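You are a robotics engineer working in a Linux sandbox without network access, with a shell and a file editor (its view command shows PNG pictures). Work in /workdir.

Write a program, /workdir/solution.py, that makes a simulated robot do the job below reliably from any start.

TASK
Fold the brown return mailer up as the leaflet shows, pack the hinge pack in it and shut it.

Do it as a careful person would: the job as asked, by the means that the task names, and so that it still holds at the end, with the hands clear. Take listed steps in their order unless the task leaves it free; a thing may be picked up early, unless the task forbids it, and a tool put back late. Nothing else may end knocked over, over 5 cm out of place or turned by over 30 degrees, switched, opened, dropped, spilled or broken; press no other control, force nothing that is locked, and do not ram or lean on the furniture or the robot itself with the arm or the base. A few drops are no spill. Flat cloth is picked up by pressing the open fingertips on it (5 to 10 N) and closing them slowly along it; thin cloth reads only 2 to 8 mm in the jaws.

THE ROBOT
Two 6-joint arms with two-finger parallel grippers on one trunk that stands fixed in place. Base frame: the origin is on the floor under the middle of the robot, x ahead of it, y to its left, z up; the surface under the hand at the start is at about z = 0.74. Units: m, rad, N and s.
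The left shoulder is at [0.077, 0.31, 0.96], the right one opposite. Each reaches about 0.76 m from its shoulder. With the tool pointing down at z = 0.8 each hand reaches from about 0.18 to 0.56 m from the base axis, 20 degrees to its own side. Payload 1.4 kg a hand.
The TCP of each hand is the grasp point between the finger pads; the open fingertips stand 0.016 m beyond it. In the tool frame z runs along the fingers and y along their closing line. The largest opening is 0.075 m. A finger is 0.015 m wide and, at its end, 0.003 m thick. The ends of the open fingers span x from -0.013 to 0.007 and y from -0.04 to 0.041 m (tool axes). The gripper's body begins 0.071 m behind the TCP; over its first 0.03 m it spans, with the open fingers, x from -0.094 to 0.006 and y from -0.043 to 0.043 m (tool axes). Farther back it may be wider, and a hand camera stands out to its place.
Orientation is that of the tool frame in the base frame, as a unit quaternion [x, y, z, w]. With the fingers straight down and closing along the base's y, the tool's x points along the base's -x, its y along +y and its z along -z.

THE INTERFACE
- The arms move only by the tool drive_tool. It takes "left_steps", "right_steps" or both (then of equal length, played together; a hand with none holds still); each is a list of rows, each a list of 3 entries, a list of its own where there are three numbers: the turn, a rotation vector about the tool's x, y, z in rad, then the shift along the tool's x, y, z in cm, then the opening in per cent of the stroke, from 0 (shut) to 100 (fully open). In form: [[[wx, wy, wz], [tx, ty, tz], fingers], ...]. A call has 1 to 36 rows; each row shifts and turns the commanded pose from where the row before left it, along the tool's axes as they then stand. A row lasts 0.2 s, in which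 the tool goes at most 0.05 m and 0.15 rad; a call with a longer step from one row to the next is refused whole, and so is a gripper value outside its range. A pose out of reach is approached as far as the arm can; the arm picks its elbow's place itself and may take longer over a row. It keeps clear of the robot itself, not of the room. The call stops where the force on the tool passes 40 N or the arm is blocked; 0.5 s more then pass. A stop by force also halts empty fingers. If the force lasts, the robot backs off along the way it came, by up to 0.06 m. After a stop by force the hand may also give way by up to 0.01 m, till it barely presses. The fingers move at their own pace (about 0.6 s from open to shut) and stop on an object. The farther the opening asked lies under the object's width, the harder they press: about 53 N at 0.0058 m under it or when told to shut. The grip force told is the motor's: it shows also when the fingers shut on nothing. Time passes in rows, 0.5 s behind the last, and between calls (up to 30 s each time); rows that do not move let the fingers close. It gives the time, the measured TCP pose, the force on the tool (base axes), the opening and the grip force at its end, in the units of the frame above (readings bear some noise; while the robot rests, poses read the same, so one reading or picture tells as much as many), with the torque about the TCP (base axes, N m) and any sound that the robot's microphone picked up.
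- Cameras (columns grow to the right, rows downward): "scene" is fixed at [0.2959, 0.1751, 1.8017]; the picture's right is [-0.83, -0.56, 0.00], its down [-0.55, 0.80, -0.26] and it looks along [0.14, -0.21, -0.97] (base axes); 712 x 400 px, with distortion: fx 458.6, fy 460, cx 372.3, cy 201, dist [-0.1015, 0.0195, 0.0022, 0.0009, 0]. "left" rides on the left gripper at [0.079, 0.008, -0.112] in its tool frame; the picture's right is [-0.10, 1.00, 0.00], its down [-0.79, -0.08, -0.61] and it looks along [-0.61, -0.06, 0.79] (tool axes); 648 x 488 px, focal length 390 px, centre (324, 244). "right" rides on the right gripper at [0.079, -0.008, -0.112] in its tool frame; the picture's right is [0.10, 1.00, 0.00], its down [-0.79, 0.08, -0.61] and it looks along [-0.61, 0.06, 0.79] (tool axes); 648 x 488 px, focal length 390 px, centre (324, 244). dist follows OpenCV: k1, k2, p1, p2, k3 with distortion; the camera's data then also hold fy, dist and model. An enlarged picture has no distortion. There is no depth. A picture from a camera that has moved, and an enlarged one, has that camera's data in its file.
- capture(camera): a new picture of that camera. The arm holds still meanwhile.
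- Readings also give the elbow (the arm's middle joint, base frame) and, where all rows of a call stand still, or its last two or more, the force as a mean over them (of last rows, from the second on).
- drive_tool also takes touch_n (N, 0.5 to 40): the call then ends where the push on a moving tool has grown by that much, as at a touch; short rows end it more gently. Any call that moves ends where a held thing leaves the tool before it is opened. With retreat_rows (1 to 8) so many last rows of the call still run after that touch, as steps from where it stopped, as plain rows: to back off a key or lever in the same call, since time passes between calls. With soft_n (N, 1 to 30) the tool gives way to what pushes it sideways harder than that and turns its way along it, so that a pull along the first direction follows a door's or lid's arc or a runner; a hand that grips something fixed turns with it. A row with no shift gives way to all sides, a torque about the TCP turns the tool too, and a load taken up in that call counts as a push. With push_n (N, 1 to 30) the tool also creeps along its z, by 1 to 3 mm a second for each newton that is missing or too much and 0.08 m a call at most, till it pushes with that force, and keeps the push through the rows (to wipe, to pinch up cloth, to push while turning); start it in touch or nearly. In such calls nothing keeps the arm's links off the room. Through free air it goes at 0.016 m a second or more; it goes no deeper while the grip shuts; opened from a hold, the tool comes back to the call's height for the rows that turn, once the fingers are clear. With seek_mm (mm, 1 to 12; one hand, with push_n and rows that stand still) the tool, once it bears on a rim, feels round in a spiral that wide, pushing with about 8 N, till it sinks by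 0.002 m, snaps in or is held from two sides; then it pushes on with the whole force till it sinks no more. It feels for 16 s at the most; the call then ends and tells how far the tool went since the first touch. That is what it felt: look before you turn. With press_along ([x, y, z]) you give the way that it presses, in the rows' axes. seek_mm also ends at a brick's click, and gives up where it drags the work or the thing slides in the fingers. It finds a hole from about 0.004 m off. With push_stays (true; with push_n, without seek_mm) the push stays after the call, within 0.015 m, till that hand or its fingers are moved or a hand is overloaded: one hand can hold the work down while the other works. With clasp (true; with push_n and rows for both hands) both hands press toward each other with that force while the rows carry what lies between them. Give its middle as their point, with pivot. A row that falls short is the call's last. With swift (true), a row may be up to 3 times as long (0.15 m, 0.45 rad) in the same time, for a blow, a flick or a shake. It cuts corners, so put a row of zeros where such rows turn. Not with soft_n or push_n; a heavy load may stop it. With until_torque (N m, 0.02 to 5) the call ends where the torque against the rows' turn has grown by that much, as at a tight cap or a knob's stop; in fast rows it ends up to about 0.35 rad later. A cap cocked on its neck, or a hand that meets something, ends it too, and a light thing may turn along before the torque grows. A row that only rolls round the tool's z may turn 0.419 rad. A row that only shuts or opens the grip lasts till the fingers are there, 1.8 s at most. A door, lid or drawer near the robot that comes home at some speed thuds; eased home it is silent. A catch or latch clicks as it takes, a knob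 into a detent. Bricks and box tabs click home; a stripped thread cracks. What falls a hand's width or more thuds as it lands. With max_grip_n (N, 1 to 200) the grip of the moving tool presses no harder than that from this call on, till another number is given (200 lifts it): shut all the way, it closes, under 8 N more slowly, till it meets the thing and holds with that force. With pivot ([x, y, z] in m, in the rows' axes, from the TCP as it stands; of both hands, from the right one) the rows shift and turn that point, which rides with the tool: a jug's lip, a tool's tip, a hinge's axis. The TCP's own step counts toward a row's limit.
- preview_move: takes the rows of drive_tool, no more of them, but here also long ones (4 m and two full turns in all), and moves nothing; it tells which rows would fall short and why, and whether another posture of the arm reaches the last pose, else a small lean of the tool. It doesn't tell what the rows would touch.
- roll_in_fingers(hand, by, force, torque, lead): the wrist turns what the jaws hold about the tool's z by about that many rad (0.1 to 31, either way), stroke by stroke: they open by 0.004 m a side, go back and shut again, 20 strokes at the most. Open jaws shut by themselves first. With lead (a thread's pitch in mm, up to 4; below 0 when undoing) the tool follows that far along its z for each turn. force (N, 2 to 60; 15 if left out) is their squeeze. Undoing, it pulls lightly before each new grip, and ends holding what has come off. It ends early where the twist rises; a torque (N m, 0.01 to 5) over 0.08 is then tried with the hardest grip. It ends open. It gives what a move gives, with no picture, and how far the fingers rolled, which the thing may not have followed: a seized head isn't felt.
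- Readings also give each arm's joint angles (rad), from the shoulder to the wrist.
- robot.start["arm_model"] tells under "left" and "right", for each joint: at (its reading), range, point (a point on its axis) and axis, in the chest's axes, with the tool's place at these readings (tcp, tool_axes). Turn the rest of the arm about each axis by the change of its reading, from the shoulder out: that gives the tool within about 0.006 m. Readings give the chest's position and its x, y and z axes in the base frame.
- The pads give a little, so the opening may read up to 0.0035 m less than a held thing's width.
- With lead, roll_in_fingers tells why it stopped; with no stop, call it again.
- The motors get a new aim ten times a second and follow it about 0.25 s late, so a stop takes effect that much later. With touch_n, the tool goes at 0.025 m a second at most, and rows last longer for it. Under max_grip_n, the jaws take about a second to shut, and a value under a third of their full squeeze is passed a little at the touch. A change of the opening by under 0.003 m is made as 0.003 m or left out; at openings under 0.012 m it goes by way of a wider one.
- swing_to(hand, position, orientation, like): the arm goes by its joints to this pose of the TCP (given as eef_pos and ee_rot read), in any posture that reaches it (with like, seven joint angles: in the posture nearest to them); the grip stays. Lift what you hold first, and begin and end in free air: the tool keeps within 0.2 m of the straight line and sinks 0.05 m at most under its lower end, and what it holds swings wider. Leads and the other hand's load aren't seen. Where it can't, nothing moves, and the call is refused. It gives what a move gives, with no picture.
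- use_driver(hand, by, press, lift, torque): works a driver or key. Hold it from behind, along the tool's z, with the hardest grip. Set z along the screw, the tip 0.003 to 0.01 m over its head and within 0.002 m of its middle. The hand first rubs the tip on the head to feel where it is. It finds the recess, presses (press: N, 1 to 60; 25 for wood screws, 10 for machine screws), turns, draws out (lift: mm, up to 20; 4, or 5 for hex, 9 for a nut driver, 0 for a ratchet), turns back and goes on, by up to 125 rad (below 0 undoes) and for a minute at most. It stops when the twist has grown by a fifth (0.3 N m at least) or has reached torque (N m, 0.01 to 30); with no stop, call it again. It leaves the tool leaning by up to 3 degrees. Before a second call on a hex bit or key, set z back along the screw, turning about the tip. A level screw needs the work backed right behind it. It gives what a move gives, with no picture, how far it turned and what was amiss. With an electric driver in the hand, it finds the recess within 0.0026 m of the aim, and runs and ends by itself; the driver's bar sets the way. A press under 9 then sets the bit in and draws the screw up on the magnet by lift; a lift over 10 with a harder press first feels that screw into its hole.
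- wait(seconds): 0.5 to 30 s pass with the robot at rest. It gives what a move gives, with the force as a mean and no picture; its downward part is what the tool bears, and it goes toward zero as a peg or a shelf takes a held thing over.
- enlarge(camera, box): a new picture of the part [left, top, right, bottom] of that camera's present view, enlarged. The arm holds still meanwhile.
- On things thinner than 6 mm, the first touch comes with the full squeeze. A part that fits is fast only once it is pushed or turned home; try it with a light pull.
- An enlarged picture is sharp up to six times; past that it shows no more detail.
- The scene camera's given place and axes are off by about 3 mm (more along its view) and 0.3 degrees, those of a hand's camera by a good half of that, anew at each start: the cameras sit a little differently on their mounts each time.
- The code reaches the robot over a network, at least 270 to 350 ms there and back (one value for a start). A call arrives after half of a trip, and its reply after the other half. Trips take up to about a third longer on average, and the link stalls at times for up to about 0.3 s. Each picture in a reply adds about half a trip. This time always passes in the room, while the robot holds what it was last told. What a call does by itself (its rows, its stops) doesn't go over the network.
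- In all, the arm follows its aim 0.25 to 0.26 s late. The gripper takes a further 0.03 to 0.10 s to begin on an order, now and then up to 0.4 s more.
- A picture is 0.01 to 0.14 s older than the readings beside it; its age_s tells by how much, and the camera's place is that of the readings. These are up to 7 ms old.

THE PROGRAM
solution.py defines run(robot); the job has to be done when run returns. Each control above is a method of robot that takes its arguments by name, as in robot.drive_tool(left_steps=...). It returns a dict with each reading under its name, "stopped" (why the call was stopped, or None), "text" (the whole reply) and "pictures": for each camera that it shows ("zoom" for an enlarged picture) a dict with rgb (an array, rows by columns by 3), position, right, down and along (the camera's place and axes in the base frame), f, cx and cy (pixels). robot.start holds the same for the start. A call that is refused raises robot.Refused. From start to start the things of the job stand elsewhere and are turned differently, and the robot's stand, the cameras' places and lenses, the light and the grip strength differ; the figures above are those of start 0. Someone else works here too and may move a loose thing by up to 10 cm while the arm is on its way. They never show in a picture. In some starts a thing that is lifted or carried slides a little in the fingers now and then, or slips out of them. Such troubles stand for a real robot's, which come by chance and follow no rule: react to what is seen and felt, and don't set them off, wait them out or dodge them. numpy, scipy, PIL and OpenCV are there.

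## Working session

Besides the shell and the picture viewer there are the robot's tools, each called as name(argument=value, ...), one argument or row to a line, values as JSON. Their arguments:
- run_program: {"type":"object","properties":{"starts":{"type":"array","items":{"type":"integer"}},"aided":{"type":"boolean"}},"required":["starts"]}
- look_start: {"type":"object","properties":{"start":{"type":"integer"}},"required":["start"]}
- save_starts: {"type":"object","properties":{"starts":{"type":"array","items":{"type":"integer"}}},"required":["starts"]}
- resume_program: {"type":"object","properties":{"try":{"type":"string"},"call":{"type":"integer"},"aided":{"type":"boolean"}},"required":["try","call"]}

Start 0 reads:
clock: 0.0
left_eef_pos: [0.2722, 0.4488, 0.9879]
left_ee_rot: [-0.001, 1.0, 0.008, 0.002]
left_contact_force: [1.1, -0.1, 0.0]
left_moment: [0.0, 0.01, -0.02]
left_finger_gap: 0.0749
left_grip_force: 0.1
left_joint angles: [-0.52, 0.082, 0.0, 1.71, 1.34, 1.581, -0.517]
left_elbow: [0.0959, 0.321, 1.2231]
right_eef_pos: [0.2916, -0.1626, 0.9923]
right_ee_rot: [0.0, 1.0, 0.002, 0.001]
right_contact_force: [-1.1, 0.1, 0.1]
right_moment: [-0.01, -0.03, 0.0]
right_finger_gap: 0.0749
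right_grip_force: 0.1
right_joint angles: [0.459, 0.133, 0.0, 1.634, 1.37, 1.566, 0.461]
right_elbow: [0.1089, -0.276, 1.2219]
chest position: [0.0001, 0.0001, 0.96]
chest axes: [[1.0, 0.0, 0.0], [0.0, 1.0, 0.0], [0.0, 0.0, 1.0]]
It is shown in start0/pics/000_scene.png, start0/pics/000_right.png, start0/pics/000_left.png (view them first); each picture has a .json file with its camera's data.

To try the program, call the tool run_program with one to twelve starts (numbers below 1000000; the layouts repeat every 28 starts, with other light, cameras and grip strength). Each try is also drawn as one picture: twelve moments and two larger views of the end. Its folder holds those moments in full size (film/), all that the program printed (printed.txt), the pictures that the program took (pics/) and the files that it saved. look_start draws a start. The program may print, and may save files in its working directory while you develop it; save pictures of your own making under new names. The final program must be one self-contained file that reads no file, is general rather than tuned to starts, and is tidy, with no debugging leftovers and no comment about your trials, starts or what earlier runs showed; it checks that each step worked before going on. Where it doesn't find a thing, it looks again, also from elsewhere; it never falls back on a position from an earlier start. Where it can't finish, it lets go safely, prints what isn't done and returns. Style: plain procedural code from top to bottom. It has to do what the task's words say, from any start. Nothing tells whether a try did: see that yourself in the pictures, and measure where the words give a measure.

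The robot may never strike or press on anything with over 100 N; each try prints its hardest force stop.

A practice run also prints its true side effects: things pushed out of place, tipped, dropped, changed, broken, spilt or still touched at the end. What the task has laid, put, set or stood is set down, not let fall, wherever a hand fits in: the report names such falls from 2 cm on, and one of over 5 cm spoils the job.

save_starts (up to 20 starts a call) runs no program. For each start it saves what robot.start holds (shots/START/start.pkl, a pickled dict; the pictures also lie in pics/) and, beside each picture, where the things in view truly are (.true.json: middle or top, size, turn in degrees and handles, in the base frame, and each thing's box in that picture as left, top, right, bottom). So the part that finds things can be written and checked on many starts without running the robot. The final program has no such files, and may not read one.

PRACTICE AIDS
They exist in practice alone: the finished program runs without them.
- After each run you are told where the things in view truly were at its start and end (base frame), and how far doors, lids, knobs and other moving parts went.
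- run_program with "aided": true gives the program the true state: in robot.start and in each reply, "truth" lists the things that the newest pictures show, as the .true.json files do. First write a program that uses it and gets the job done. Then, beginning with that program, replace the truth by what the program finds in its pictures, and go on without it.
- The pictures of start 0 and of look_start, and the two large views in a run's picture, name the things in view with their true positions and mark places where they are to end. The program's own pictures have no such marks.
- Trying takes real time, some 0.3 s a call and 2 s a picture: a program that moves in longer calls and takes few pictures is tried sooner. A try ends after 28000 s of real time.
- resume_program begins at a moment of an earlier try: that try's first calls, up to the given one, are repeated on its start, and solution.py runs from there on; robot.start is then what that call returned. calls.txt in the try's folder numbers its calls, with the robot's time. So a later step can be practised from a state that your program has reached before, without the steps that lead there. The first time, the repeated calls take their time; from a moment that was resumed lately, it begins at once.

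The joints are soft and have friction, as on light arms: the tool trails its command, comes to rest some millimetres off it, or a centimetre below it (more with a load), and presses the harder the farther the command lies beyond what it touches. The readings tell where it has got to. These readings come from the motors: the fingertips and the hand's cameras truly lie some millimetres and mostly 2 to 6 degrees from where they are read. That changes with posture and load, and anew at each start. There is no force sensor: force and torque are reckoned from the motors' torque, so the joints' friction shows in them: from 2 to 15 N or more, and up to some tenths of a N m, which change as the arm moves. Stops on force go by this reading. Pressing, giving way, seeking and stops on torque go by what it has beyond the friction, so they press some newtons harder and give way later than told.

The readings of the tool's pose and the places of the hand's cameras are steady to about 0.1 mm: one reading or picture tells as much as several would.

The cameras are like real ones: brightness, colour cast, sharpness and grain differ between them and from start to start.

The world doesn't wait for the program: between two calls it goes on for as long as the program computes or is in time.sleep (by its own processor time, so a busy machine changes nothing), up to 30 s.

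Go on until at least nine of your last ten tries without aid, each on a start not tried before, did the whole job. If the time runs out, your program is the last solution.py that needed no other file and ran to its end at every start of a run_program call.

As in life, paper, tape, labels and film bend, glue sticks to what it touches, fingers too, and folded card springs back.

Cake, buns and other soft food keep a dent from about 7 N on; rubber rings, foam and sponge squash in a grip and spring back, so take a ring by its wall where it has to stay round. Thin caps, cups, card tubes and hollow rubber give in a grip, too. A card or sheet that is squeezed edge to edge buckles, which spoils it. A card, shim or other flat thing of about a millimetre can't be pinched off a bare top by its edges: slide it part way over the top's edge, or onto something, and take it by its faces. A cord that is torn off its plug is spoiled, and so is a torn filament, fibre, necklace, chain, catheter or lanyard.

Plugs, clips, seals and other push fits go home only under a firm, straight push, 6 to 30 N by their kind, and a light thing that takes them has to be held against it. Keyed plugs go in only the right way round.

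```bash
cd /workdir && ls -laR . | head -50 && cat start0/pics/*.json
```

```text
.:
total 16
drwxr-xr-x  4 agent agent 4096 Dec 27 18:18 .
drwxr-xr-x 22 root  root  4096 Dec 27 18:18 ..
drwxr-xr-x  2 agent agent 4096 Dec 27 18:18 pics
drwxr-xr-x  3 agent agent 4096 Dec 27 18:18 start0

./pics:
total 8
drwxr-xr-x 2 agent agent 4096 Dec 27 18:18 .
drwxr-xr-x 4 agent agent 4096 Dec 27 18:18 ..

./start0:
total 12
drwxr-xr-x 3 agent agent 4096 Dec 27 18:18 .
drwxr-xr-x 4 agent agent 4096 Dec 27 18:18 ..
drwxr-xr-x 2 agent agent 4096 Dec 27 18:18 pics

./start0/pics:
total 1244
drwxr-xr-x 2 agent agent   4096 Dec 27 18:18 .
drwxr-xr-x 3 agent agent   4096 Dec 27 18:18 ..
-rw-r--r-- 1 agent agent    199 Jan  1  1970 000_left.json
-rw-r--r-- 1 agent agent 345115 Jan  1  1970 000_left.png
-rw-r--r-- 1 agent agent    198 Jan  1  1970 000_right.json
-rw-r--r-- 1 agent agent 463319 Jan  1  1970 000_right.png
-rw-r--r-- 1 agent agent    273 Jan  1  1970 000_scene.json
-rw-r--r-- 1 agent agent 437467 Jan  1  1970 000_scene.png
{"position": [0.1929, 0.4541, 1.0996], "right": [0.0937, 0.9955, 0.0145], "down": [0.7853, -0.0829, 0.6136], "along": [0.6119, -0.0461, -0.7896], "f": 390.0, "cx": 324.0, "cy": 244.0, "age_s": 0.027}{"position": [0.212, -0.1714, 1.1042], "right": [-0.0979, 0.9952, 0.0049], "down": [0.7862, 0.0744, 0.6135], "along": [0.6102, 0.0639, -0.7897], "f": 390.0, "cx": 324.0, "cy": 244.0, "age_s": 0.045}{"position": [0.2959, 0.1751, 1.8017], "right": [-0.8253, -0.5647, 0.0], "down": [-0.546, 0.798, -0.255], "along": [0.144, -0.2105, -0.9669], "f": 458.6, "cx": 372.3, "cy": 201.0, "fy": 460.0, "dist": [-0.1015, 0.0195, 0.0022, 0.0009, 0], "model": "radial", "age_s": 0.048}
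```

View /workdir/start0/pics/000_scene.png

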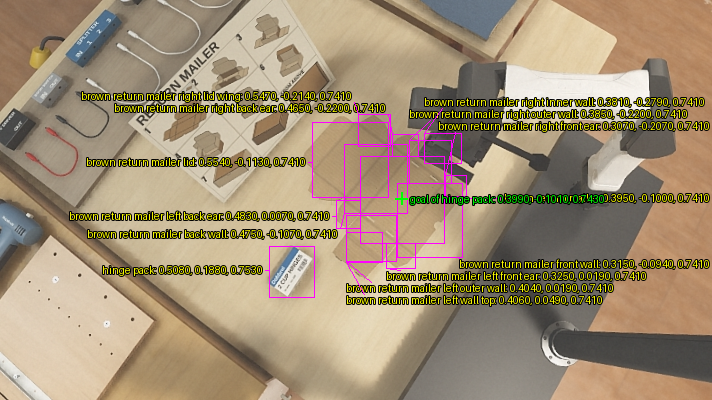

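View /workdir/start0/pics/000_right.png

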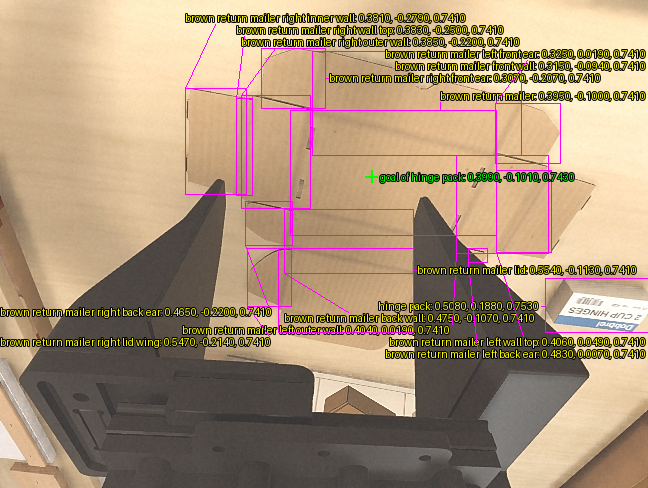

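View /workdir/start0/pics/000_left.png

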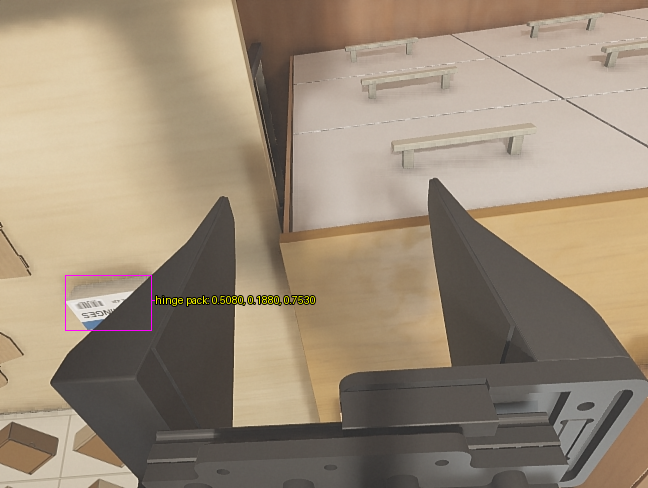

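save_starts(
  starts=[0,1,2,3,4,5,6,7,8,9,10,11,12,13,14,15,16,17,18,19],
)

```text
shots/0: start.pkl, pics/000_scene.true.json, pics/000_right.true.json, pics/000_left.true.json
shots/1: start.pkl, pics/000_scene.true.json, pics/000_right.true.json, pics/000_left.true.json
shots/2: start.pkl, pics/000_scene.true.json, pics/000_right.true.json, pics/000_left.true.json
shots/3: start.pkl, pics/000_scene.true.json, pics/000_right.true.json, pics/000_left.true.json
shots/4: start.pkl, pics/000_scene.true.json, pics/000_right.true.json, pics/000_left.true.json
shots/5: start.pkl, pics/000_scene.true.json, pics/000_right.true.json, pics/000_left.true.json
shots/6: start.pkl, pics/000_scene.true.json, pics/000_right.true.json, pics/000_left.true.json
shots/7: start.pkl, pics/000_scene.true.json, pics/000_right.true.json, pics/000_left.true.json
shots/8: start.pkl, pics/000_scene.true.json, pics/000_right.true.json, pics/000_left.true.json
shots/9: start.pkl, pics/000_scene.true.json, pics/000_right.true.json, pics/000_left.true.json
shots/10: start.pkl, pics/000_scene.true.json, pics/000_right.true.json, pics/000_left.true.json
shots/11: start.pkl, pics/000_scene.true.json, pics/000_right.true.json, pics/000_left.true.json
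shots/12: start.pkl, pics/000_scene.true.json, pics/000_right.true.json, pics/000_left.true.json
shots/13: start.pkl, pics/000_scene.true.json, pics/000_right.true.json, pics/000_left.true.json
shots/14: start.pkl, pics/000_scene.true.json, pics/000_right.true.json, pics/000_left.true.json
shots/15: start.pkl, pics/000_scene.true.json, pics/000_right.true.json, pics/000_left.true.json
shots/16: start.pkl, pics/000_scene.true.json, pics/000_right.true.json, pics/000_left.true.json
shots/17: start.pkl, pics/000_scene.true.json, pics/000_right.true.json, pics/000_left.true.json
shots/18: start.pkl, pics/000_scene.true.json, pics/000_right.true.json, pics/000_left.true.json
shots/19: start.pkl, pics/000_scene.true.json, pics/000_right.true.json, pics/000_left.true.json
```

```bash
cd /workdir && ls shots shots/0 shots/0/pics; cat shots/0/pics/*scene*.true.json; nproc; free -g; python3 -c "import sys; print(sys.version)"; pip list 2>/dev/null | head -50
```

```text
shots:
0
1
10
11
12
13
14
15
16
17
18
19
2
3
4
5
6
7
8
9

shots/0:
pics
start.pkl

shots/0/pics:
000_left.json
000_left.png
000_left.true.json
000_right.json
000_right.png
000_right.true.json
000_scene.json
000_scene.png
000_scene.true.json
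{"time_s": 0.0, "things": [{"name": "brown return mailer", "centre": [0.395, -0.1, 0.741], "size": [0.186, 0.108, 0.003], "yaw": -95.0, "tilt": 0, "foot_top_z": [0.74, 0.743], "box": [360, 156, 444, 243]}, {"name": "hinge pack", "centre": [0.508, 0.188, 0.753], "size": [0.1, 0.052, 0.026], "yaw": -88.0, "tilt": 0, "foot_top_z": [0.74, 0.766], "box": [269, 246, 314, 297]}, {"name": "brown return mailer inside", "top": [0.399, -0.101, 0.743], "size": [0.142, 0.081], "yaw": -95.0}, {"name": "brown return mailer right front ear", "centre": [0.307, -0.207, 0.741], "handles": [[0.309, -0.226, 0.741]], "moves": "turns", "axis": [-1.0, 0.08, 0.0], "pivot": [0.307, -0.184, 0.741], "now": -0.0, "shut_open": [90.0, 0.0], "box": [445, 175, 466, 196]}, {"name": "brown return mailer front wall", "centre": [0.315, -0.094, 0.741], "moves": "turns", "axis": [0.08, 1.0, 0.0], "pivot": [0.341, -0.096, 0.741], "now": -0.0, "shut_open": [90.0, 0.0], "box": [397, 183, 462, 257]}, {"name": "brown return mailer right outer wall", "centre": [0.385, -0.22, 0.741], "moves": "turns", "axis": [-1.0, 0.08, 0.0], "pivot": [0.387, -0.193, 0.741], "now": -0.0, "shut_open": [90.0, 0.0], "box": [409, 140, 451, 183]}, {"name": "brown return mailer right wall top", "centre": [0.383, -0.25, 0.741], "moves": "turns", "axis": [-1.0, 0.08, 0.0], "pivot": [0.383, -0.246, 0.741], "now": 0.0, "shut_open": [90.0, 0.0]}, {"name": "brown return mailer right inner wall", "centre": [0.381, -0.279, 0.741], "handles": [[0.379, -0.297, 0.741]], "moves": "turns", "axis": [-1.0, 0.08, 0.0], "pivot": [0.383, -0.253, 0.741], "now": 0.0, "shut_open": [90.0, 0.0], "box": [424, 133, 461, 163]}, {"name": "brown return mailer right back ear", "centre": [0.465, -0.22, 0.741], "handles": [[0.459, -0.238, 0.741]], "moves": "turns", "axis":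 [-1.0, 0.08, 0.0], "pivot": [0.469, -0.196, 0.741], "now": 0.0, "shut_open": [90.0, 0.0], "box": [392, 134, 418, 156]}, {"name": "brown return mailer left front ear", "centre": [0.325, 0.019, 0.741], "handles": [[0.33, 0.037, 0.741]], "moves": "turns", "axis": [1.0, -0.08, 0.0], "pivot": [0.321, -0.004, 0.741], "now": -0.0, "shut_open": [90.0, 0.0], "box": [386, 243, 415, 268]}, {"name": "brown return mailer back wall", "centre": [0.475, -0.107, 0.741], "moves": "turns", "axis": [-0.08, -1.0, 0.0], "pivot": [0.449, -0.105, 0.741], "now": -0.0, "shut_open": [90.0, 0.0], "box": [344, 144, 407, 213]}, {"name": "brown return mailer left outer wall", "centre": [0.404, 0.019, 0.741], "moves": "turns", "axis": [1.0, -0.08, 0.0], "pivot": [0.402, -0.007, 0.741], "now": -0.0, "shut_open": [90.0, 0.0], "box": [346, 215, 396, 261]}, {"name": "brown return mailer left wall top", "centre": [0.406, 0.049, 0.741], "moves": "turns", "axis": [1.0, -0.08, 0.0], "pivot": [0.406, 0.046, 0.741], "now": 0.0, "shut_open": [90.0, 0.0], "box": [346, 232, 382, 262]}, {"name": "brown return mailer right lid wing", "centre": [0.547, -0.214, 0.741], "handles": [[0.557, -0.231, 0.741]], "moves": "turns", "axis": [-1.0, 0.08, 0.0], "pivot": [0.546, -0.194, 0.741], "now": 0.0, "shut_open": [90.0, 0.0], "box": [358, 114, 390, 146]}, {"name": "brown return mailer left back ear", "centre": [0.483, 0.007, 0.741], "handles": [[0.48, 0.025, 0.741]], "moves": "turns", "axis": [1.0, -0.08, 0.0], "pivot": [0.483, -0.017, 0.741], "now": 0.0, "shut_open": [90.0, 0.0], "box": [336, 200, 360, 228]}, {"name": "brown return mailer lid", "centre": [0.554, -0.113, 0.741], "moves": "turns", "axis": [-0.08, -1.0, 0.0], "pivot": [0.501, -0.109, 0.741], "now": -0.0, "shut_open": [90.0, 0.0], "box": [312, 122, 388, 197]}]}2
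               total        used        free      shared  buff/cache   available
Mem:               3           0           3           0           0           3
Swap:              0           0           0
3.13.15 (main, Aug  5 2026, 12:25:43) [GCC 15.3.0]
```

save_starts(
  starts=[20,21,22,23,24,25,26,27,28,29,30,31,32,33,34,35,36,37,38,39],
)

```text
shots/20: start.pkl, pics/000_scene.true.json, pics/000_right.true.json, pics/000_left.true.json
shots/21: start.pkl, pics/000_scene.true.json, pics/000_right.true.json, pics/000_left.true.json
shots/22: start.pkl, pics/000_scene.true.json, pics/000_right.true.json, pics/000_left.true.json
shots/23: start.pkl, pics/000_scene.true.json, pics/000_right.true.json, pics/000_left.true.json
shots/24: start.pkl, pics/000_scene.true.json, pics/000_right.true.json, pics/000_left.true.json
shots/25: start.pkl, pics/000_scene.true.json, pics/000_right.true.json, pics/000_left.true.json
shots/26: start.pkl, pics/000_scene.true.json, pics/000_right.true.json, pics/000_left.true.json
shots/27: start.pkl, pics/000_scene.true.json, pics/000_right.true.json, pics/000_left.true.json
shots/28: start.pkl, pics/000_scene.true.json, pics/000_right.true.json, pics/000_left.true.json
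shots/29: start.pkl, pics/000_scene.true.json, pics/000_right.true.json, pics/000_left.true.json
shots/30: start.pkl, pics/000_scene.true.json, pics/000_right.true.json, pics/000_left.true.json
shots/31: start.pkl, pics/000_scene.true.json, pics/000_right.true.json, pics/000_left.true.json
shots/32: start.pkl, pics/000_scene.true.json, pics/000_right.true.json, pics/000_left.true.json
shots/33: start.pkl, pics/000_scene.true.json, pics/000_right.true.json, pics/000_left.true.json
shots/34: start.pkl, pics/000_scene.true.json, pics/000_right.true.json, pics/000_left.true.json
shots/35: start.pkl, pics/000_scene.true.json, pics/000_right.true.json, pics/000_left.true.json
shots/36: start.pkl, pics/000_scene.true.json, pics/000_right.true.json, pics/000_left.true.json
shots/37: start.pkl, pics/000_scene.true.json, pics/000_right.true.json, pics/000_left.true.json
shots/38: start.pkl, pics/000_scene.true.json, pics/000_right.true.json, pics/000_left.true.json
shots/39: start.pkl, pics/000_scene.true.json, pics/000_right.true.json, pics/000_left.true.json
```

```bash
cd /workdir && python3 -c "
import pickle
d=pickle.load(open('shots/0/start.pkl','rb'))
for k,v in d.items():
    if k=='pictures':
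        for c,p in v.items():
            print(c,{a:(b.shape if hasattr(b,'shape') and a=='rgb' else b) for a,b in p.items()})
    else: print(k,':',v)
import numpy, scipy, cv2, PIL
print(numpy.__version__, scipy.__version__, cv2.__version__, PIL.__version__)
"; python3 -c "import matplotlib" ; python3 -c "import mujoco"; which gcc g++ cc; python3 - <<'E'
import json
for s in range(20):
    t=json.load(open(f'/workdir/shots/{s}/pics/000_scene.true.json'))['things']
    print(s,[(x['name'][-12:],x.get('centre'),x.get('size'),x.get('yaw')) for x in t if 'size' in x and 'centre' in x])
E
```

```text
stopped : None
text : clock: 0.0
left_eef_pos: [0.2722, 0.4488, 0.9879]
left_ee_rot: [-0.001, 1.0, 0.008, 0.002]
left_contact_force: [1.1, -0.1, 0.0]
left_moment: [0.0, 0.01, -0.02]
left_finger_gap: 0.0749
left_grip_force: 0.1
left_joint angles: [-0.52, 0.082, 0.0, 1.71, 1.34, 1.581, -0.517]
left_elbow: [0.0959, 0.321, 1.2231]
right_eef_pos: [0.2916, -0.1626, 0.9923]
right_ee_rot: [0.0, 1.0, 0.002, 0.001]
right_contact_force: [-1.1, 0.1, 0.1]
right_moment: [-0.01, -0.03, 0.0]
right_finger_gap: 0.0749
right_grip_force: 0.1
right_joint angles: [0.459, 0.133, 0.0, 1.634, 1.37, 1.566, 0.461]
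right_elbow: [0.1089, -0.276, 1.2219]
chest position: [0.0001, 0.0001, 0.96]
chest axes: [[1.0, 0.0, 0.0], [0.0, 1.0, 0.0], [0.0, 0.0, 1.0]]
clock : 0.0
left_eef_pos : [0.2722, 0.4488, 0.9879]
left_ee_rot : [-0.001, 1.0, 0.008, 0.002]
left_contact_force : [1.1, -0.1, 0.0]
left_moment : [0.0, 0.01, -0.02]
left_finger_gap : 0.0749
left_grip_force : 0.1
left_joint angles : [-0.52, 0.082, 0.0, 1.71, 1.34, 1.581, -0.517]
left_elbow : [0.0959, 0.321, 1.2231]
right_eef_pos : [0.2916, -0.1626, 0.9923]
right_ee_rot : [0.0, 1.0, 0.002, 0.001]
right_contact_force : [-1.1, 0.1, 0.1]
right_moment : [-0.01, -0.03, 0.0]
right_finger_gap : 0.0749
right_grip_force : 0.1
right_joint angles : [0.459, 0.133, 0.0, 1.634, 1.37, 1.566, 0.461]
right_elbow : [0.1089, -0.276, 1.2219]
chest position : [0.0001, 0.0001, 0.96]
chest axes : [[1.0, 0.0, 0.0], [0.0, 1.0, 0.0], [0.0, 0.0, 1.0]]
scene {'position': array([0.2959, 0.1751, 1.8017]), 'right': array([-0.8253, -0.5647,  0.    ]), 'down': array([-0.546,  0.798, -0.255]), 'along': array([ 0.144 , -0.2105, -0.9669]), 'f': 458.6, 'cx': 372.3, 'cy': 201.0, 'fy': 460.0, 'dist': array([-0.1015,  0.0195,  0.0022,  0.0009,  0.    ]), 'model': 'radial', 'age_s': 0.048, 'rgb': (400, 712, 3)}
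right {'position': array([ 0.212 , -0.1714,  1.1042]), 'right': array([-0.0979,  0.9952,  0.0049]), 'down': array([0.7862, 0.0744, 0.6135]), 'along': array([ 0.6102,  0.0639, -0.7897]), 'f': 390.0, 'cx': 324.0, 'cy': 244.0, 'age_s': 0.045, 'rgb': (488, 648, 3)}
left {'position': array([0.1929, 0.4541, 1.0996]), 'right': array([0.0937, 0.9955, 0.0145]), 'down': array([ 0.7853, -0.0829,  0.6136]), 'along': array([ 0.6119, -0.0461, -0.7896]), 'f': 390.0, 'cx': 324.0, 'cy': 244.0, 'age_s': 0.027, 'rgb': (488, 648, 3)}
arm_model : {'left': {'at': [-0.51941, 0.08116, 0.0, 1.70972, 1.33989, 1.58214, -0.51679], 'range': [[-2.58309, 3.01942], [-1.53589, 2.05949], [0.0, 0.0], [0.03491, 3.05433], [-1.53589, 1.53589], [0.03491, 3.10669], [-2.05949, 2.05949]], 'point': [[0.06, 0.3, -0.0409], [0.0774, 0.3099, 0.0], [0.0774, 0.3099, 0.0], [0.096, 0.3205, 0.2631], [0.3149, 0.4457, 0.2682], [0.3499, 0.4657, 0.1946], [0.3157, 0.4467, 0.1589]], 'axis': [[0.0, 0.0, -1.0], [-0.4963, 0.8681, 0.0], [0.0, 0.0, 0.0], [-0.4963, 0.8681, 0.0], [-0.4963, 0.8681, 0.0], [0.8681, 0.4963, 0.0108], [-0.0038, -0.0152, 0.9999]], 'slides': [False, False, False, False, False, False, False], 'tcp': [0.2722, 0.4485, 0.0278], 'tool_axes': [[-1.0, -0.0026, -0.0038], [-0.0027, 0.9999, 0.0152], [0.0038, 0.0152, -0.9999]]}, 'right': {'at': [0.45989, 0.13334, 0.0, 1.6338, 1.37043, 1.56643, 0.46024], 'range': [[-2.58309, 3.01942], [-1.53589, 2.05949], [0.0, 0.0], [0.03491, 3.05433], [-1.53589, 1.53589], [0.03491, 3.10669], [-2.05949, 2.05949]], 'point': [[0.06, -0.3, -0.0409], [0.0779, -0.2911, 0.0], [0.0779, -0.2911, 0.0], [0.1094, -0.2755, 0.2617], [0.3352, -0.1637, 0.2727], [0.3709, -0.1461, 0.1989], [0.3355, -0.1634, 0.1634]], 'axis': [[0.0, 0.0, 1.0], [-0.4438, 0.8961, 0.0], [0.0, 0.0, 0.0], [-0.4438, 0.8961, 0.0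], [-0.4438, 0.8961, 0.0], [-0.8961, -0.4438, -0.0041], [0.0017, 0.0058, -1.0]], 'slides': [False, False, False, False, False, False, False], 'tcp': [0.2917, -0.1626, 0.0324], 'tool_axes': [[-1.0, 0.0004, -0.0017], [0.0003, 1.0, 0.0058], [0.0017, 0.0058, -1.0]]}}
2.3.5 1.16.1 4.12.0 12.3.0
0 [('eturn mailer', [0.395, -0.1, 0.741], [0.186, 0.108, 0.003], -95.0), ('hinge pack', [0.508, 0.188, 0.753], [0.1, 0.052, 0.026], -88.0)]
1 [('eturn mailer', [0.449, -0.132, 0.741], [0.186, 0.108, 0.003], -120.0), ('hinge pack', [0.634, 0.132, 0.753], [0.1, 0.052, 0.026], -91.0)]
2 [('eturn mailer', [0.363, -0.149, 0.741], [0.186, 0.108, 0.003], 15.0), ('hinge pack', [0.574, 0.07, 0.753], [0.1, 0.052, 0.026], -89.0)]
3 [('eturn mailer', [0.402, -0.065, 0.741], [0.186, 0.108, 0.003], -105.0), ('hinge pack', [0.549, 0.185, 0.753], [0.1, 0.052, 0.026], -89.0)]
4 [('eturn mailer', [0.474, -0.082, 0.741], [0.186, 0.108, 0.003], -94.0), ('hinge pack', [0.659, 0.146, 0.753], [0.1, 0.052, 0.026], -92.0)]
5 [('eturn mailer', [0.461, 0.019, 0.741], [0.186, 0.108, 0.003], -110.0), ('hinge pack', [0.605, 0.215, 0.753], [0.1, 0.052, 0.026], -90.0)]
6 [('eturn mailer', [0.4, -0.064, 0.741], [0.186, 0.108, 0.003], 28.0), ('hinge pack', [0.582, 0.238, 0.753], [0.1, 0.052, 0.026], -89.0)]
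7 [('eturn mailer', [0.491, -0.164, 0.741], [0.186, 0.108, 0.003], -172.0), ('hinge pack', [0.663, 0.141, 0.753], [0.1, 0.052, 0.026], -90.0)]
8 [('eturn mailer', [0.399, -0.235, 0.741], [0.186, 0.108, 0.003], -112.0), ('hinge pack', [0.533, 0.016, 0.753], [0.1, 0.052, 0.026], -88.0)]
9 [('eturn mailer', [0.427, 0.002, 0.741], [0.186, 0.108, 0.003], -150.0), ('hinge pack', [0.609, 0.237, 0.753], [0.1, 0.052, 0.026], -89.0)]
10 [('eturn mailer', [0.37, -0.097, 0.741], [0.186, 0.108, 0.003], -123.0), ('hinge pack', [0.52, 0.118, 0.753], [0.1, 0.052, 0.026], -89.0)]
11 [('eturn mailer', [0.389, -0.239, 0.741], [0.186, 0.108, 0.003], 33.0), ('hinge pack', [0.556, -0.007, 0.753], [0.1, 0.052, 0.026], -88.0)]
12 [('eturn mailer', [0.476, -0.219, 0.741], [0.186, 0.108, 0.003], -23.0), ('hinge pack', [0.686, 0.05, 0.753], [0.1, 0.052, 0.026], -89.0)]
13 [('eturn mailer', [0.423, -0.094, 0.741], [0.186, 0.108, 0.003], 122.0), ('hinge pack', [0.632, 0.091, 0.753], [0.1, 0.052, 0.026], -88.0)]
14 [('eturn mailer', [0.454, -0.196, 0.741], [0.186, 0.108, 0.003], 112.0), ('hinge pack', [0.576, 0.103, 0.753], [0.1, 0.052, 0.026], -93.0)]
15 [('eturn mailer', [0.377, -0.048, 0.741], [0.186, 0.108, 0.003], -76.0), ('hinge pack', [0.546, 0.208, 0.753], [0.1, 0.052, 0.026], -90.0)]
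16 [('eturn mailer', [0.462, -0.174, 0.741], [0.186, 0.108, 0.003], -57.0), ('hinge pack', [0.677, 0.081, 0.753], [0.1, 0.052, 0.026], -88.0)]
17 [('eturn mailer', [0.403, -0.254, 0.741], [0.186, 0.108, 0.003], -107.0), ('hinge pack', [0.555, 0.013, 0.753], [0.1, 0.052, 0.026], -88.0)]
18 [('eturn mailer', [0.424, -0.098, 0.741], [0.186, 0.108, 0.003], -37.0), ('hinge pack', [0.628, 0.188, 0.753], [0.1, 0.052, 0.026], -91.0)]
19 [('eturn mailer', [0.447, -0.061, 0.741], [0.186, 0.108, 0.003], -97.0), ('hinge pack', [0.587, 0.161, 0.753], [0.1, 0.052, 0.026], -89.0)]Traceback (most recent call last):
  File "<string>", line 1, in <module>
    import matplotlib
ModuleNotFoundError: No module named 'matplotlib'
which: no gcc in (/usr/local/sbin:/usr/local/bin:/usr/sbin:/usr/bin:/sbin:/bin)
which: no g++ in (/usr/local/sbin:/usr/local/bin:/usr/sbin:/usr/bin:/sbin:/bin)
which: no cc in (/usr/local/sbin:/usr/local/bin:/usr/sbin:/usr/bin:/sbin:/bin)
```

View /workdir/shots/0/pics/000_scene.png

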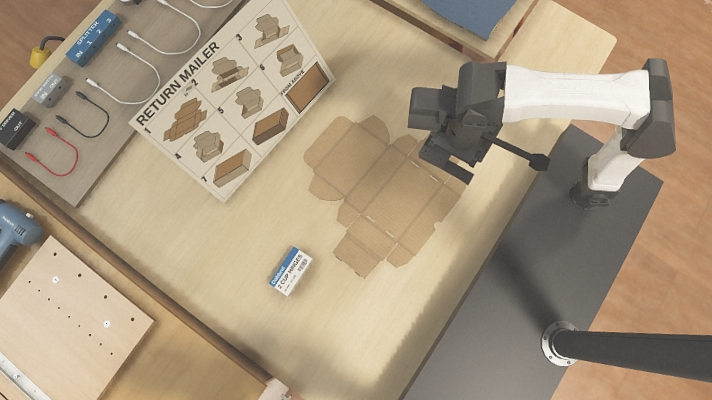

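View /workdir/shots/0/pics/000_right.png

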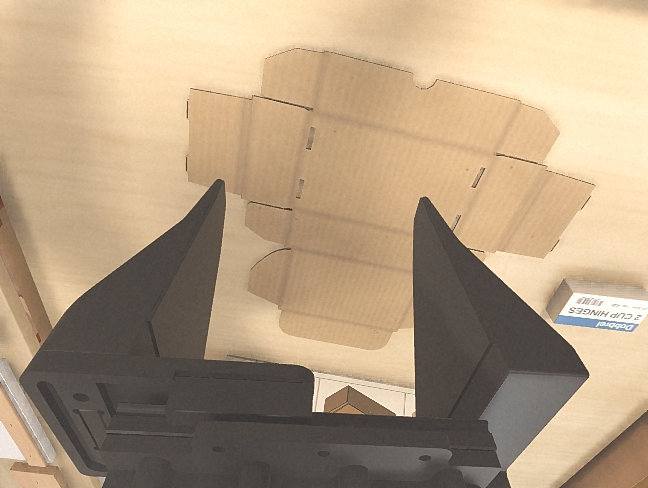

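```bash
cd /workdir && mkdir -p w && python3 - <<'E'
from PIL import Image
import json
ims=[Image.open(f'shots/{s}/pics/000_scene.png') for s in range(28)]
for k in range(0,28,12):
    sub=ims[k:k+12]
    W=Image.new('RGB',(712*3,400*4))
    for i,im in enumerate(sub): W.paste(im,((i%3)*712,(i//3)*400))
    W.save(f'w/sheet{k}.png')
for s in range(20,40):
    t=json.load(open(f'/workdir/shots/{s}/pics/000_scene.true.json'))['things']
    print(s,[(x['name'][-12:],x.get('centre'),x.get('size'),x.get('yaw')) for x in t if 'size' in x and 'centre' in x])
import pickle
for s in range(40):
    d=pickle.load(open(f'shots/{s}/start.pkl','rb'))
    print(s,d['left_eef_pos'],d['right_eef_pos'],d['pictures']['scene']['position'],d['pictures']['scene']['along'],d['pictures']['scene']['f'], d['chest position'])
E
cat > solution.py <<'E'
import numpy as np
from PIL import Image
def run(robot):
    r=robot.enlarge(camera='scene',box=[125,0,345,205])
    Image.fromarray(r['pictures']['zoom']['rgb']).save('leaf.png')
    print({k:v for k,v in r['pictures']['zoom'].items() if k!='rgb'}, r['pictures']['zoom']['rgb'].shape)
    r=robot.enlarge(camera='scene',box=[290,100,490,290])
    print({k:v for k,v in r['pictures']['zoom'].items() if k!='rgb'}, r['pictures']['zoom']['rgb'].shape)
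    r=robot.enlarge(camera='scene',box=[160,40,280,140])
    r=robot.enlarge(camera='scene',box=[220,5,340,120])
    r=robot.enlarge(camera='scene',box=[170,100,290,205])
    print(r['text'])
E
```

```text
20 [('eturn mailer', [0.475, -0.012, 0.741], [0.186, 0.108, 0.003], -76.0), ('hinge pack', [0.638, 0.252, 0.753], [0.1, 0.052, 0.026], -93.0)]
21 [('eturn mailer', [0.377, -0.15, 0.741], [0.186, 0.108, 0.003], -116.0), ('hinge pack', [0.577, 0.069, 0.753], [0.1, 0.052, 0.026], -89.0)]
22 [('eturn mailer', [0.415, -0.092, 0.741], [0.186, 0.108, 0.003], -93.0), ('hinge pack', [0.617, 0.188, 0.753], [0.1, 0.052, 0.026], -88.0), ('l seat board', [0.66, -0.67, 0.789], [0.24, 0.22, 0.018], 0.0)]
23 [('eturn mailer', [0.395, -0.161, 0.741], [0.186, 0.108, 0.003], -165.0), ('hinge pack', [0.568, 0.124, 0.753], [0.1, 0.052, 0.026], -89.0)]
24 [('eturn mailer', [0.449, -0.07, 0.741], [0.186, 0.108, 0.003], 175.0), ('hinge pack', [0.574, 0.25, 0.753], [0.1, 0.052, 0.026], -89.0)]
25 [('eturn mailer', [0.463, -0.245, 0.741], [0.186, 0.108, 0.003], -78.0), ('hinge pack', [0.691, 0.018, 0.753], [0.1, 0.052, 0.026], -89.0)]
26 [('eturn mailer', [0.449, -0.122, 0.742], [0.186, 0.108, 0.003], -86.0), ('hinge pack', [0.575, 0.064, 0.753], [0.1, 0.052, 0.026], -89.0)]
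27 [('eturn mailer', [0.438, -0.102, 0.741], [0.186, 0.108, 0.003], -58.0), ('hinge pack', [0.611, 0.147, 0.753], [0.1, 0.052, 0.026], -87.0)]
28 [('eturn mailer', [0.395, -0.1, 0.741], [0.186, 0.108, 0.003], -95.0), ('hinge pack', [0.508, 0.188, 0.753], [0.1, 0.052, 0.026], -88.0)]
29 [('eturn mailer', [0.449, -0.132, 0.741], [0.186, 0.108, 0.003], -120.0), ('hinge pack', [0.634, 0.132, 0.753], [0.1, 0.052, 0.026], -91.0)]
30 [('eturn mailer', [0.363, -0.149, 0.741], [0.186, 0.108, 0.003], 15.0), ('hinge pack', [0.574, 0.07, 0.753], [0.1, 0.052, 0.026], -89.0)]
31 [('eturn mailer', [0.402, -0.065, 0.741], [0.186, 0.108, 0.003], -105.0), ('hinge pack', [0.549, 0.185, 0.753], [0.1, 0.052, 0.026], -89.0)]
32 [('eturn mailer', [0.474, -0.082, 0.741], [0.186, 0.108, 0.003], -94.0), ('hinge pack', [0.659, 0.146, 0.753], [0.1, 0.052, 0.026], -92.0)]
33 [('eturn mailer', [0.461, 0.019, 0.741], [0.186, 0.108, 0.003], -110.0), ('hinge pack', [0.605, 0.215, 0.753], [0.1, 0.052, 0.026], -90.0)]
34 [('eturn mailer', [0.4, -0.064, 0.741], [0.186, 0.108, 0.003], 28.0), ('hinge pack', [0.582, 0.238, 0.753], [0.1, 0.052, 0.026], -89.0)]
35 [('eturn mailer', [0.491, -0.164, 0.741], [0.186, 0.108, 0.003], -172.0), ('hinge pack', [0.663, 0.141, 0.753], [0.1, 0.052, 0.026], -90.0)]
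36 [('eturn mailer', [0.399, -0.235, 0.741], [0.186, 0.108, 0.003], -112.0), ('hinge pack', [0.533, 0.016, 0.753], [0.1, 0.052, 0.026], -88.0)]
37 [('eturn mailer', [0.427, 0.002, 0.741], [0.186, 0.108, 0.003], -150.0), ('hinge pack', [0.609, 0.237, 0.753], [0.1, 0.052, 0.026], -89.0)]
38 [('eturn mailer', [0.37, -0.097, 0.741], [0.186, 0.108, 0.003], -123.0), ('hinge pack', [0.52, 0.118, 0.753], [0.1, 0.052, 0.026], -89.0)]
39 [('eturn mailer', [0.389, -0.239, 0.741], [0.186, 0.108, 0.003], 33.0), ('hinge pack', [0.556, -0.007, 0.753], [0.1, 0.052, 0.026], -88.0)]
0 [0.2722, 0.4488, 0.9879] [0.2916, -0.1626, 0.9923] [0.2959 0.1751 1.8017] [ 0.144  -0.2105 -0.9669] 458.6 [0.0001, 0.0001, 0.96]
1 [0.2824, 0.4353, 1.0094] [0.364, -0.217, 0.9523] [0.4161 0.1196 1.8239] [ 0.1216 -0.2042 -0.9714] 468.9 [-0.0001, 0.0001, 0.9601]
2 [0.2912, 0.4143, 0.9542] [0.3171, -0.2366, 1.0091] [ 0.2531 -0.0104  1.8811] [ 0.1638  0.0251 -0.9862] 420.0 [-0.0001, -0.0001, 0.96]
3 [0.2619, 0.4614, 1.0188] [0.3078, -0.13, 0.9539] [0.2655 0.2944 1.8352] [ 0.22   -0.3647 -0.9047] 506.5 [0.0001, -0.0001, 0.9599]
4 [0.3383, 0.5114, 0.9538] [0.3047, -0.1359, 0.9947] [0.3474 0.3062 1.8556] [ 0.2218 -0.3778 -0.8989] 513.8 [0.0001, -0.0001, 0.96]
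5 [0.3274, 0.2222, 0.973] [0.2646, -0.0624, 0.9969] [ 0.4133 -0.2191  1.7709] [ 0.2119  0.2332 -0.949 ] 513.8 [-0.0, 0.0001, 0.96]
6 [0.2577, 0.4685, 0.9863] [0.3527, -0.1785, 0.9527] [0.3414 0.0173 1.8479] [ 0.0995  0.0381 -0.9943] 376.4 [-0.0, 0.0, 0.9601]
7 [0.2862, 0.4283, 1.0059] [0.3656, -0.2016, 0.9525] [ 0.4919 -0.3705  1.8352] [ 0.1745  0.1992 -0.9643] 436.9 [0.0001, -0.0001, 0.9599]
8 [0.3065, 0.3769, 0.9501] [0.3018, -0.3211, 1.0231] [0.299  0.1594 1.7935] [ 0.1688 -0.3316 -0.9282] 486.6 [0.0, 0.0002, 0.9599]
9 [0.2969, 0.5582, 0.9536] [0.2548, -0.1, 1.0191] [0.4101 0.1327 1.8327] [ 0.1364 -0.1374 -0.9811] 437.1 [0.0002, -0.0, 0.9599]
10 [0.3497, 0.496, 0.9525] [0.33, -0.2165, 0.953] [0.0108 0.4682 1.6918] [ 0.3799 -0.4413 -0.813 ] 424.7 [-0.0, -0.0002, 0.9599]
11 [0.31, 0.3741, 0.95] [0.2739, -0.2845, 0.9529] [0.2374 0.1549 1.8812] [ 0.207  -0.3685 -0.9063] 480.6 [-0.0001, -0.0001, 0.96]
12 [0.2995, 0.4026, 0.9511] [0.2845, -0.2739, 1.0258] [0.4067 0.2647 1.8351] [ 0.1375 -0.4336 -0.8905] 513.8 [-0.0001, 0.0001, 0.96]
13 [0.2763, 0.4414, 0.9838] [0.2908, -0.1651, 1.0241] [ 0.4866 -1.1093  1.6557] [ 0.0451  0.789  -0.6127] 513.8 [0.0, -0.0001, 0.96]
14 [0.2946, 0.4087, 0.99] [0.3662, -0.2382, 0.9521] [0.2493 0.2976 1.8345] [ 0.2296 -0.4549 -0.8605] 513.8 [0.0, 0.0001, 0.9599]
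15 [0.2552, 0.4707, 1.0033] [0.3597, -0.1643, 0.9517] [ 0.2224 -0.1546  1.8313] [ 0.2615  0.0713 -0.9626] 407.4 [0.0, -0.0001, 0.9599]
16 [0.3672, 0.4634, 0.953] [0.3319, -0.2129, 0.9519] [0.5417 0.4228 1.8032] [ 0.0269 -0.4951 -0.8684] 513.8 [0.0001, -0.0001, 0.9599]
17 [0.3107, 0.3737, 0.9509] [0.3307, -0.3718, 0.9881] [1.7900e-02 5.0000e-04 2.1919e+00] [ 0.3548 -0.014  -0.9349] 513.8 [0.0002, -0.0001, 0.9601]
18 [0.2722, 0.4543, 1.0146] [0.3076, -0.1289, 0.953] [0.2793 0.2387 1.8457] [ 0.2231 -0.3382 -0.9143] 511.2 [0.0001, 0.0, 0.9601]
19 [0.3289, 0.5214, 0.9532] [0.3093, -0.1275, 0.9822] [0.2737 0.402  1.8069] [ 0.1983 -0.4697 -0.8603] 513.8 [0.0002, -0.0, 0.9602]
20 [0.2445, 0.4837, 1.0094] [0.31, -0.123, 0.9528] [0.387  0.446  1.7711] [ 0.1606 -0.4076 -0.8989] 490.2 [0.0001, 0.0, 0.96]
21 [0.2928, 0.4172, 0.9517] [0.3355, -0.2098, 0.953] [0.3301 0.3285 1.8133] [ 0.1376 -0.4537 -0.8805] 513.8 [-0.0001, -0.0001, 0.9602]
22 [0.2704, 0.4556, 0.9513] [0.3154, -0.5362, 0.9523] [ 0.3688 -0.2826  1.8862] [ 0.1945  0.2009 -0.9601] 513.8 [-0.0, -0.0, 0.9599]
23 [0.2899, 0.4192, 0.9751] [0.2831, -0.1792, 1.0166] [0.2529 0.0533 1.8082] [ 0.1743  0.0216 -0.9845] 388.6 [-0.0, -0.0001, 0.9597]
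24 [0.2577, 0.4657, 1.0198] [0.2963, -0.1542, 1.0221] [0.2868 0.3673 2.1517] [ 0.169  -0.2537 -0.9524] 513.8 [-0.0, -0.0001, 0.96]
25 [0.3046, 0.3896, 0.9502] [0.2853, -0.2726, 1.0227] [0.209  0.1076 1.8692] [ 0.3373 -0.3539 -0.8723] 493.3 [-0.0, -0.0001, 0.96]
26 [0.261, 0.0821, 1.0196] [0.2873, -0.1717, 1.0221] [ 0.4426 -0.0654  1.7297] [ 0.1445 -0.0641 -0.9874] 322.1 [-0.0, -0.0002, 0.96]
27 [0.2754, 0.4473, 0.9969] [0.352, -0.1789, 0.9526] [0.3351 0.1505 1.7956] [ 0.2271 -0.1891 -0.9553] 457.1 [-0.0001, -0.0, 0.9601]
28 [0.3416, 0.5068, 0.9526] [0.2847, -0.1746, 1.0125] [0.1978 0.1362 1.8036] [ 0.232   0.02   -0.9725] 448.7 [-0.0, -0.0001, 0.9601]
29 [0.2828, 0.4336, 1.0058] [0.2959, -0.1548, 0.9738] [0.3391 0.0385 1.8113] [ 0.2208 -0.0812 -0.9719] 428.4 [0.0001, 0.0, 0.9601]
30 [0.2913, 0.414, 0.9541] [0.3334, -0.2137, 0.9526] [0.2465 0.1083 1.8757] [ 0.2207 -0.1512 -0.9635] 364.7 [0.0001, -0.0, 0.9603]
31 [0.3286, 0.524, 0.954] [0.3099, -0.1248, 0.9909] [0.1981 0.2439 1.8521] [ 0.2908 -0.3158 -0.9032] 493.8 [-0.0002, 0.0, 0.9602]
32 [0.3382, 0.5115, 0.9535] [0.3473, -0.1874, 0.9526] [ 0.4508 -0.1873  1.841 ] [ 0.1439  0.114  -0.983 ] 428.6 [0.0, 0.0001, 0.9602]
33 [0.2948, 0.5599, 0.9538] [0.3119, -0.1172, 0.9916] [0.3079 0.0795 1.8765] [ 0.1674  0.0549 -0.9844] 458.3 [0.0, -0.0001, 0.9601]
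34 [0.2581, 0.4712, 0.9516] [0.2616, -0.0786, 0.9905] [0.3626 0.2364 1.8504] [ 0.1244 -0.271  -0.9545] 489.7 [0.0, -0.0002, 0.9601]
35 [0.3586, 0.4766, 0.9526] [0.3505, -0.1799, 0.9525] [ 0.4703 -0.1268  1.8892] [ 0.1188  0.0371 -0.9922] 424.9 [0.0001, -0.0001, 0.96]
36 [0.3068, 0.3773, 0.9503] [0.3303, -0.3635, 0.977] [0.3129 0.1178 1.8037] [ 0.1563 -0.2891 -0.9445] 474.0 [0.0, 0.0002, 0.9601]
37 [0.3657, 0.2291, 0.9528] [0.2602, -0.0793, 0.9904] [0.3843 0.25   1.7185] [ 0.1608 -0.3216 -0.9331] 508.4 [-0.0002, 0.0002, 0.9598]
38 [0.2775, 0.4401, 0.9947] [0.2424, -0.4808, 1.019] [0.1659 0.0549 1.8339] [ 0.2596 -0.1323 -0.9566] 390.9 [0.0, -0.0001, 0.9602]
39 [0.3092, 0.3734, 0.95] [0.2638, -0.2939, 0.9813] [ 2.9370e-01 -5.0000e-04  1.9128e+00] [ 0.1723 -0.2467 -0.9536] 447.1 [0.0, 0.0, 0.9601]
```

run_program(
  starts=[0],
)

```text
start 0: the program ran to its end; ended at 3 s after 5 calls; force stops 0; side effects: none; picture: runs/003_start0/film.png
truly, at the start (base frame, m): brown return mailer middle [0.395, -0.1, 0.741], turned -95.0 degrees; hinge pack middle [0.508, 0.188, 0.753], turned -88.0 degrees; brown return mailer inside top [0.399, -0.101, 0.743], turned -95.0 degrees; brown return mailer right front ear middle [0.307, -0.207, 0.741], turned to -0.0 degrees (shut 90.0, open 0.0); brown return mailer front wall middle [0.315, -0.094, 0.741], turned to -0.0 degrees (shut 90.0, open 0.0); brown return mailer right outer wall middle [0.385, -0.22, 0.741], turned to -0.0 degrees (shut 90.0, open 0.0); brown return mailer right wall top middle [0.383, -0.25, 0.741], turned to 0.0 degrees (shut 90.0, open 0.0); brown return mailer right inner wall middle [0.381, -0.279, 0.741], turned to 0.0 degrees (shut 90.0, open 0.0); brown return mailer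 right back ear middle [0.465, -0.22, 0.741], turned to 0.0 degrees (shut 90.0, open 0.0); brown return mailer left front ear middle [0.325, 0.019, 0.741], turned to -0.0 degrees (shut 90.0, open 0.0); brown return mailer back wall middle [0.475, -0.107, 0.741], turned to -0.0 degrees (shut 90.0, open 0.0); brown return mailer left outer wall middle [0.404, 0.019, 0.741], turned to -0.0 degrees (shut 90.0, open 0.0); brown return mailer left wall top middle [0.406, 0.049, 0.741], turned to 0.0 degrees (shut 90.0, open 0.0); brown return mailer right lid wing middle [0.547, -0.214, 0.741], turned to 0.0 degrees (shut 90.0, open 0.0); brown return mailer left back ear middle [0.483, 0.007, 0.741], turned to 0.0 degrees (shut 90.0, open 0.0); brown return mailer lid middle [0.554, -0.113, 0.741], turned to -0.0 degrees (shut 90.0, open 0.0)
truly, at the end (base frame, m): brown return mailer middle [0.395, -0.1, 0.741], turned -95.0 degrees; hinge pack middle [0.508, 0.188, 0.753], turned -88.0 degrees; brown return mailer inside top [0.399, -0.101, 0.743], turned -95.0 degrees; brown return mailer right front ear middle [0.307, -0.207, 0.741], turned to -0.0 degrees (shut 90.0, open 0.0); brown return mailer front wall middle [0.315, -0.094, 0.741], turned to -0.0 degrees (shut 90.0, open 0.0); brown return mailer right outer wall middle [0.385, -0.22, 0.741], turned to -0.0 degrees (shut 90.0, open 0.0); brown return mailer right wall top middle [0.383, -0.25, 0.741], turned to 0.0 degrees (shut 90.0, open 0.0); brown return mailer right inner wall middle [0.381, -0.279, 0.741], turned to 0.0 degrees (shut 90.0, open 0.0); brown return mailer right back ear middle [0.465, -0.22, 0.741], turned to 0.0 degrees (shut 90.0, open 0.0); brown return mailer left front ear middle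 [0.325, 0.019, 0.741], turned to -0.0 degrees (shut 90.0, open 0.0); brown return mailer back wall middle [0.475, -0.107, 0.741], turned to -0.0 degrees (shut 90.0, open 0.0); brown return mailer left outer wall middle [0.404, 0.019, 0.741], turned to -0.0 degrees (shut 90.0, open 0.0); brown return mailer left wall top middle [0.406, 0.049, 0.741], turned to 0.0 degrees (shut 90.0, open 0.0); brown return mailer right lid wing middle [0.547, -0.214, 0.741], turned to 0.0 degrees (shut 90.0, open 0.0); brown return mailer left back ear middle [0.483, 0.007, 0.741], turned to 0.0 degrees (shut 90.0, open 0.0); brown return mailer lid middle [0.554, -0.113, 0.741], turned to -0.0 degrees (shut 90.0, open 0.0)
truly, parts that move: brown return mailer right front ear turns from 90 (shut) to 0 (open) degrees: -0 at the start, -0 to -0 on the way, -0 at the end; brown return mailer front wall turns from 90 (shut) to 0 (open) degrees: -0 at the start, -0 to -0 on the way, -0 at the end; brown return mailer right outer wall turns from 90 (shut) to 0 (open) degrees: -0 at the start, -0 to -0 on the way, -0 at the end; brown return mailer right wall top turns from 90 (shut) to 0 (open) degrees: 0 at the start, 0 to 0 on the way, 0 at the end; brown return mailer right inner wall turns from 90 (shut) to 0 (open) degrees: 0 at the start, 0 to 0 on the way, 0 at the end; brown return mailer right back ear turns from 90 (shut) to 0 (open) degrees: 0 at the start, 0 to 0 on the way, 0 at the end; brown return mailer left front ear turns from 90 (shut) to 0 (open) degrees: -0 at the start, -0 to -0 on the way, -0 at the end; brown return mailer back wall turns from 90 (shut) to 0 (open) degrees: -0 at the start, -0 to -0 on the way, -0 at the end
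{'position': array([0.2959, 0.1751, 1.8017]), 'right': array([-0.8253, -0.5647,  0.    ]), 'down': array([-0.546,  0.798, -0.255]), 'along': array([ 0.144 , -0.2105, -0.9669]), 'f': 844.7, 'cx': 621.5, 'cy': 390.3, 'age_s': 0.024} (398, 712, 3)
{'position': array([0.2959, 0.1751, 1.8017]), 'right': array([-0.8253, -0.5647,  0.    ]), 'down': array([-0.546,  0.798, -0.255]), 'along': array([ 0.144 , -0.2105, -0.9669]), 'f': 952.6, 'cx': 318.5, 'cy': 211.8, 'age_s': 0.028} (398, 712, 3)
3.69 times; it has an f, cx and cy of its own
```

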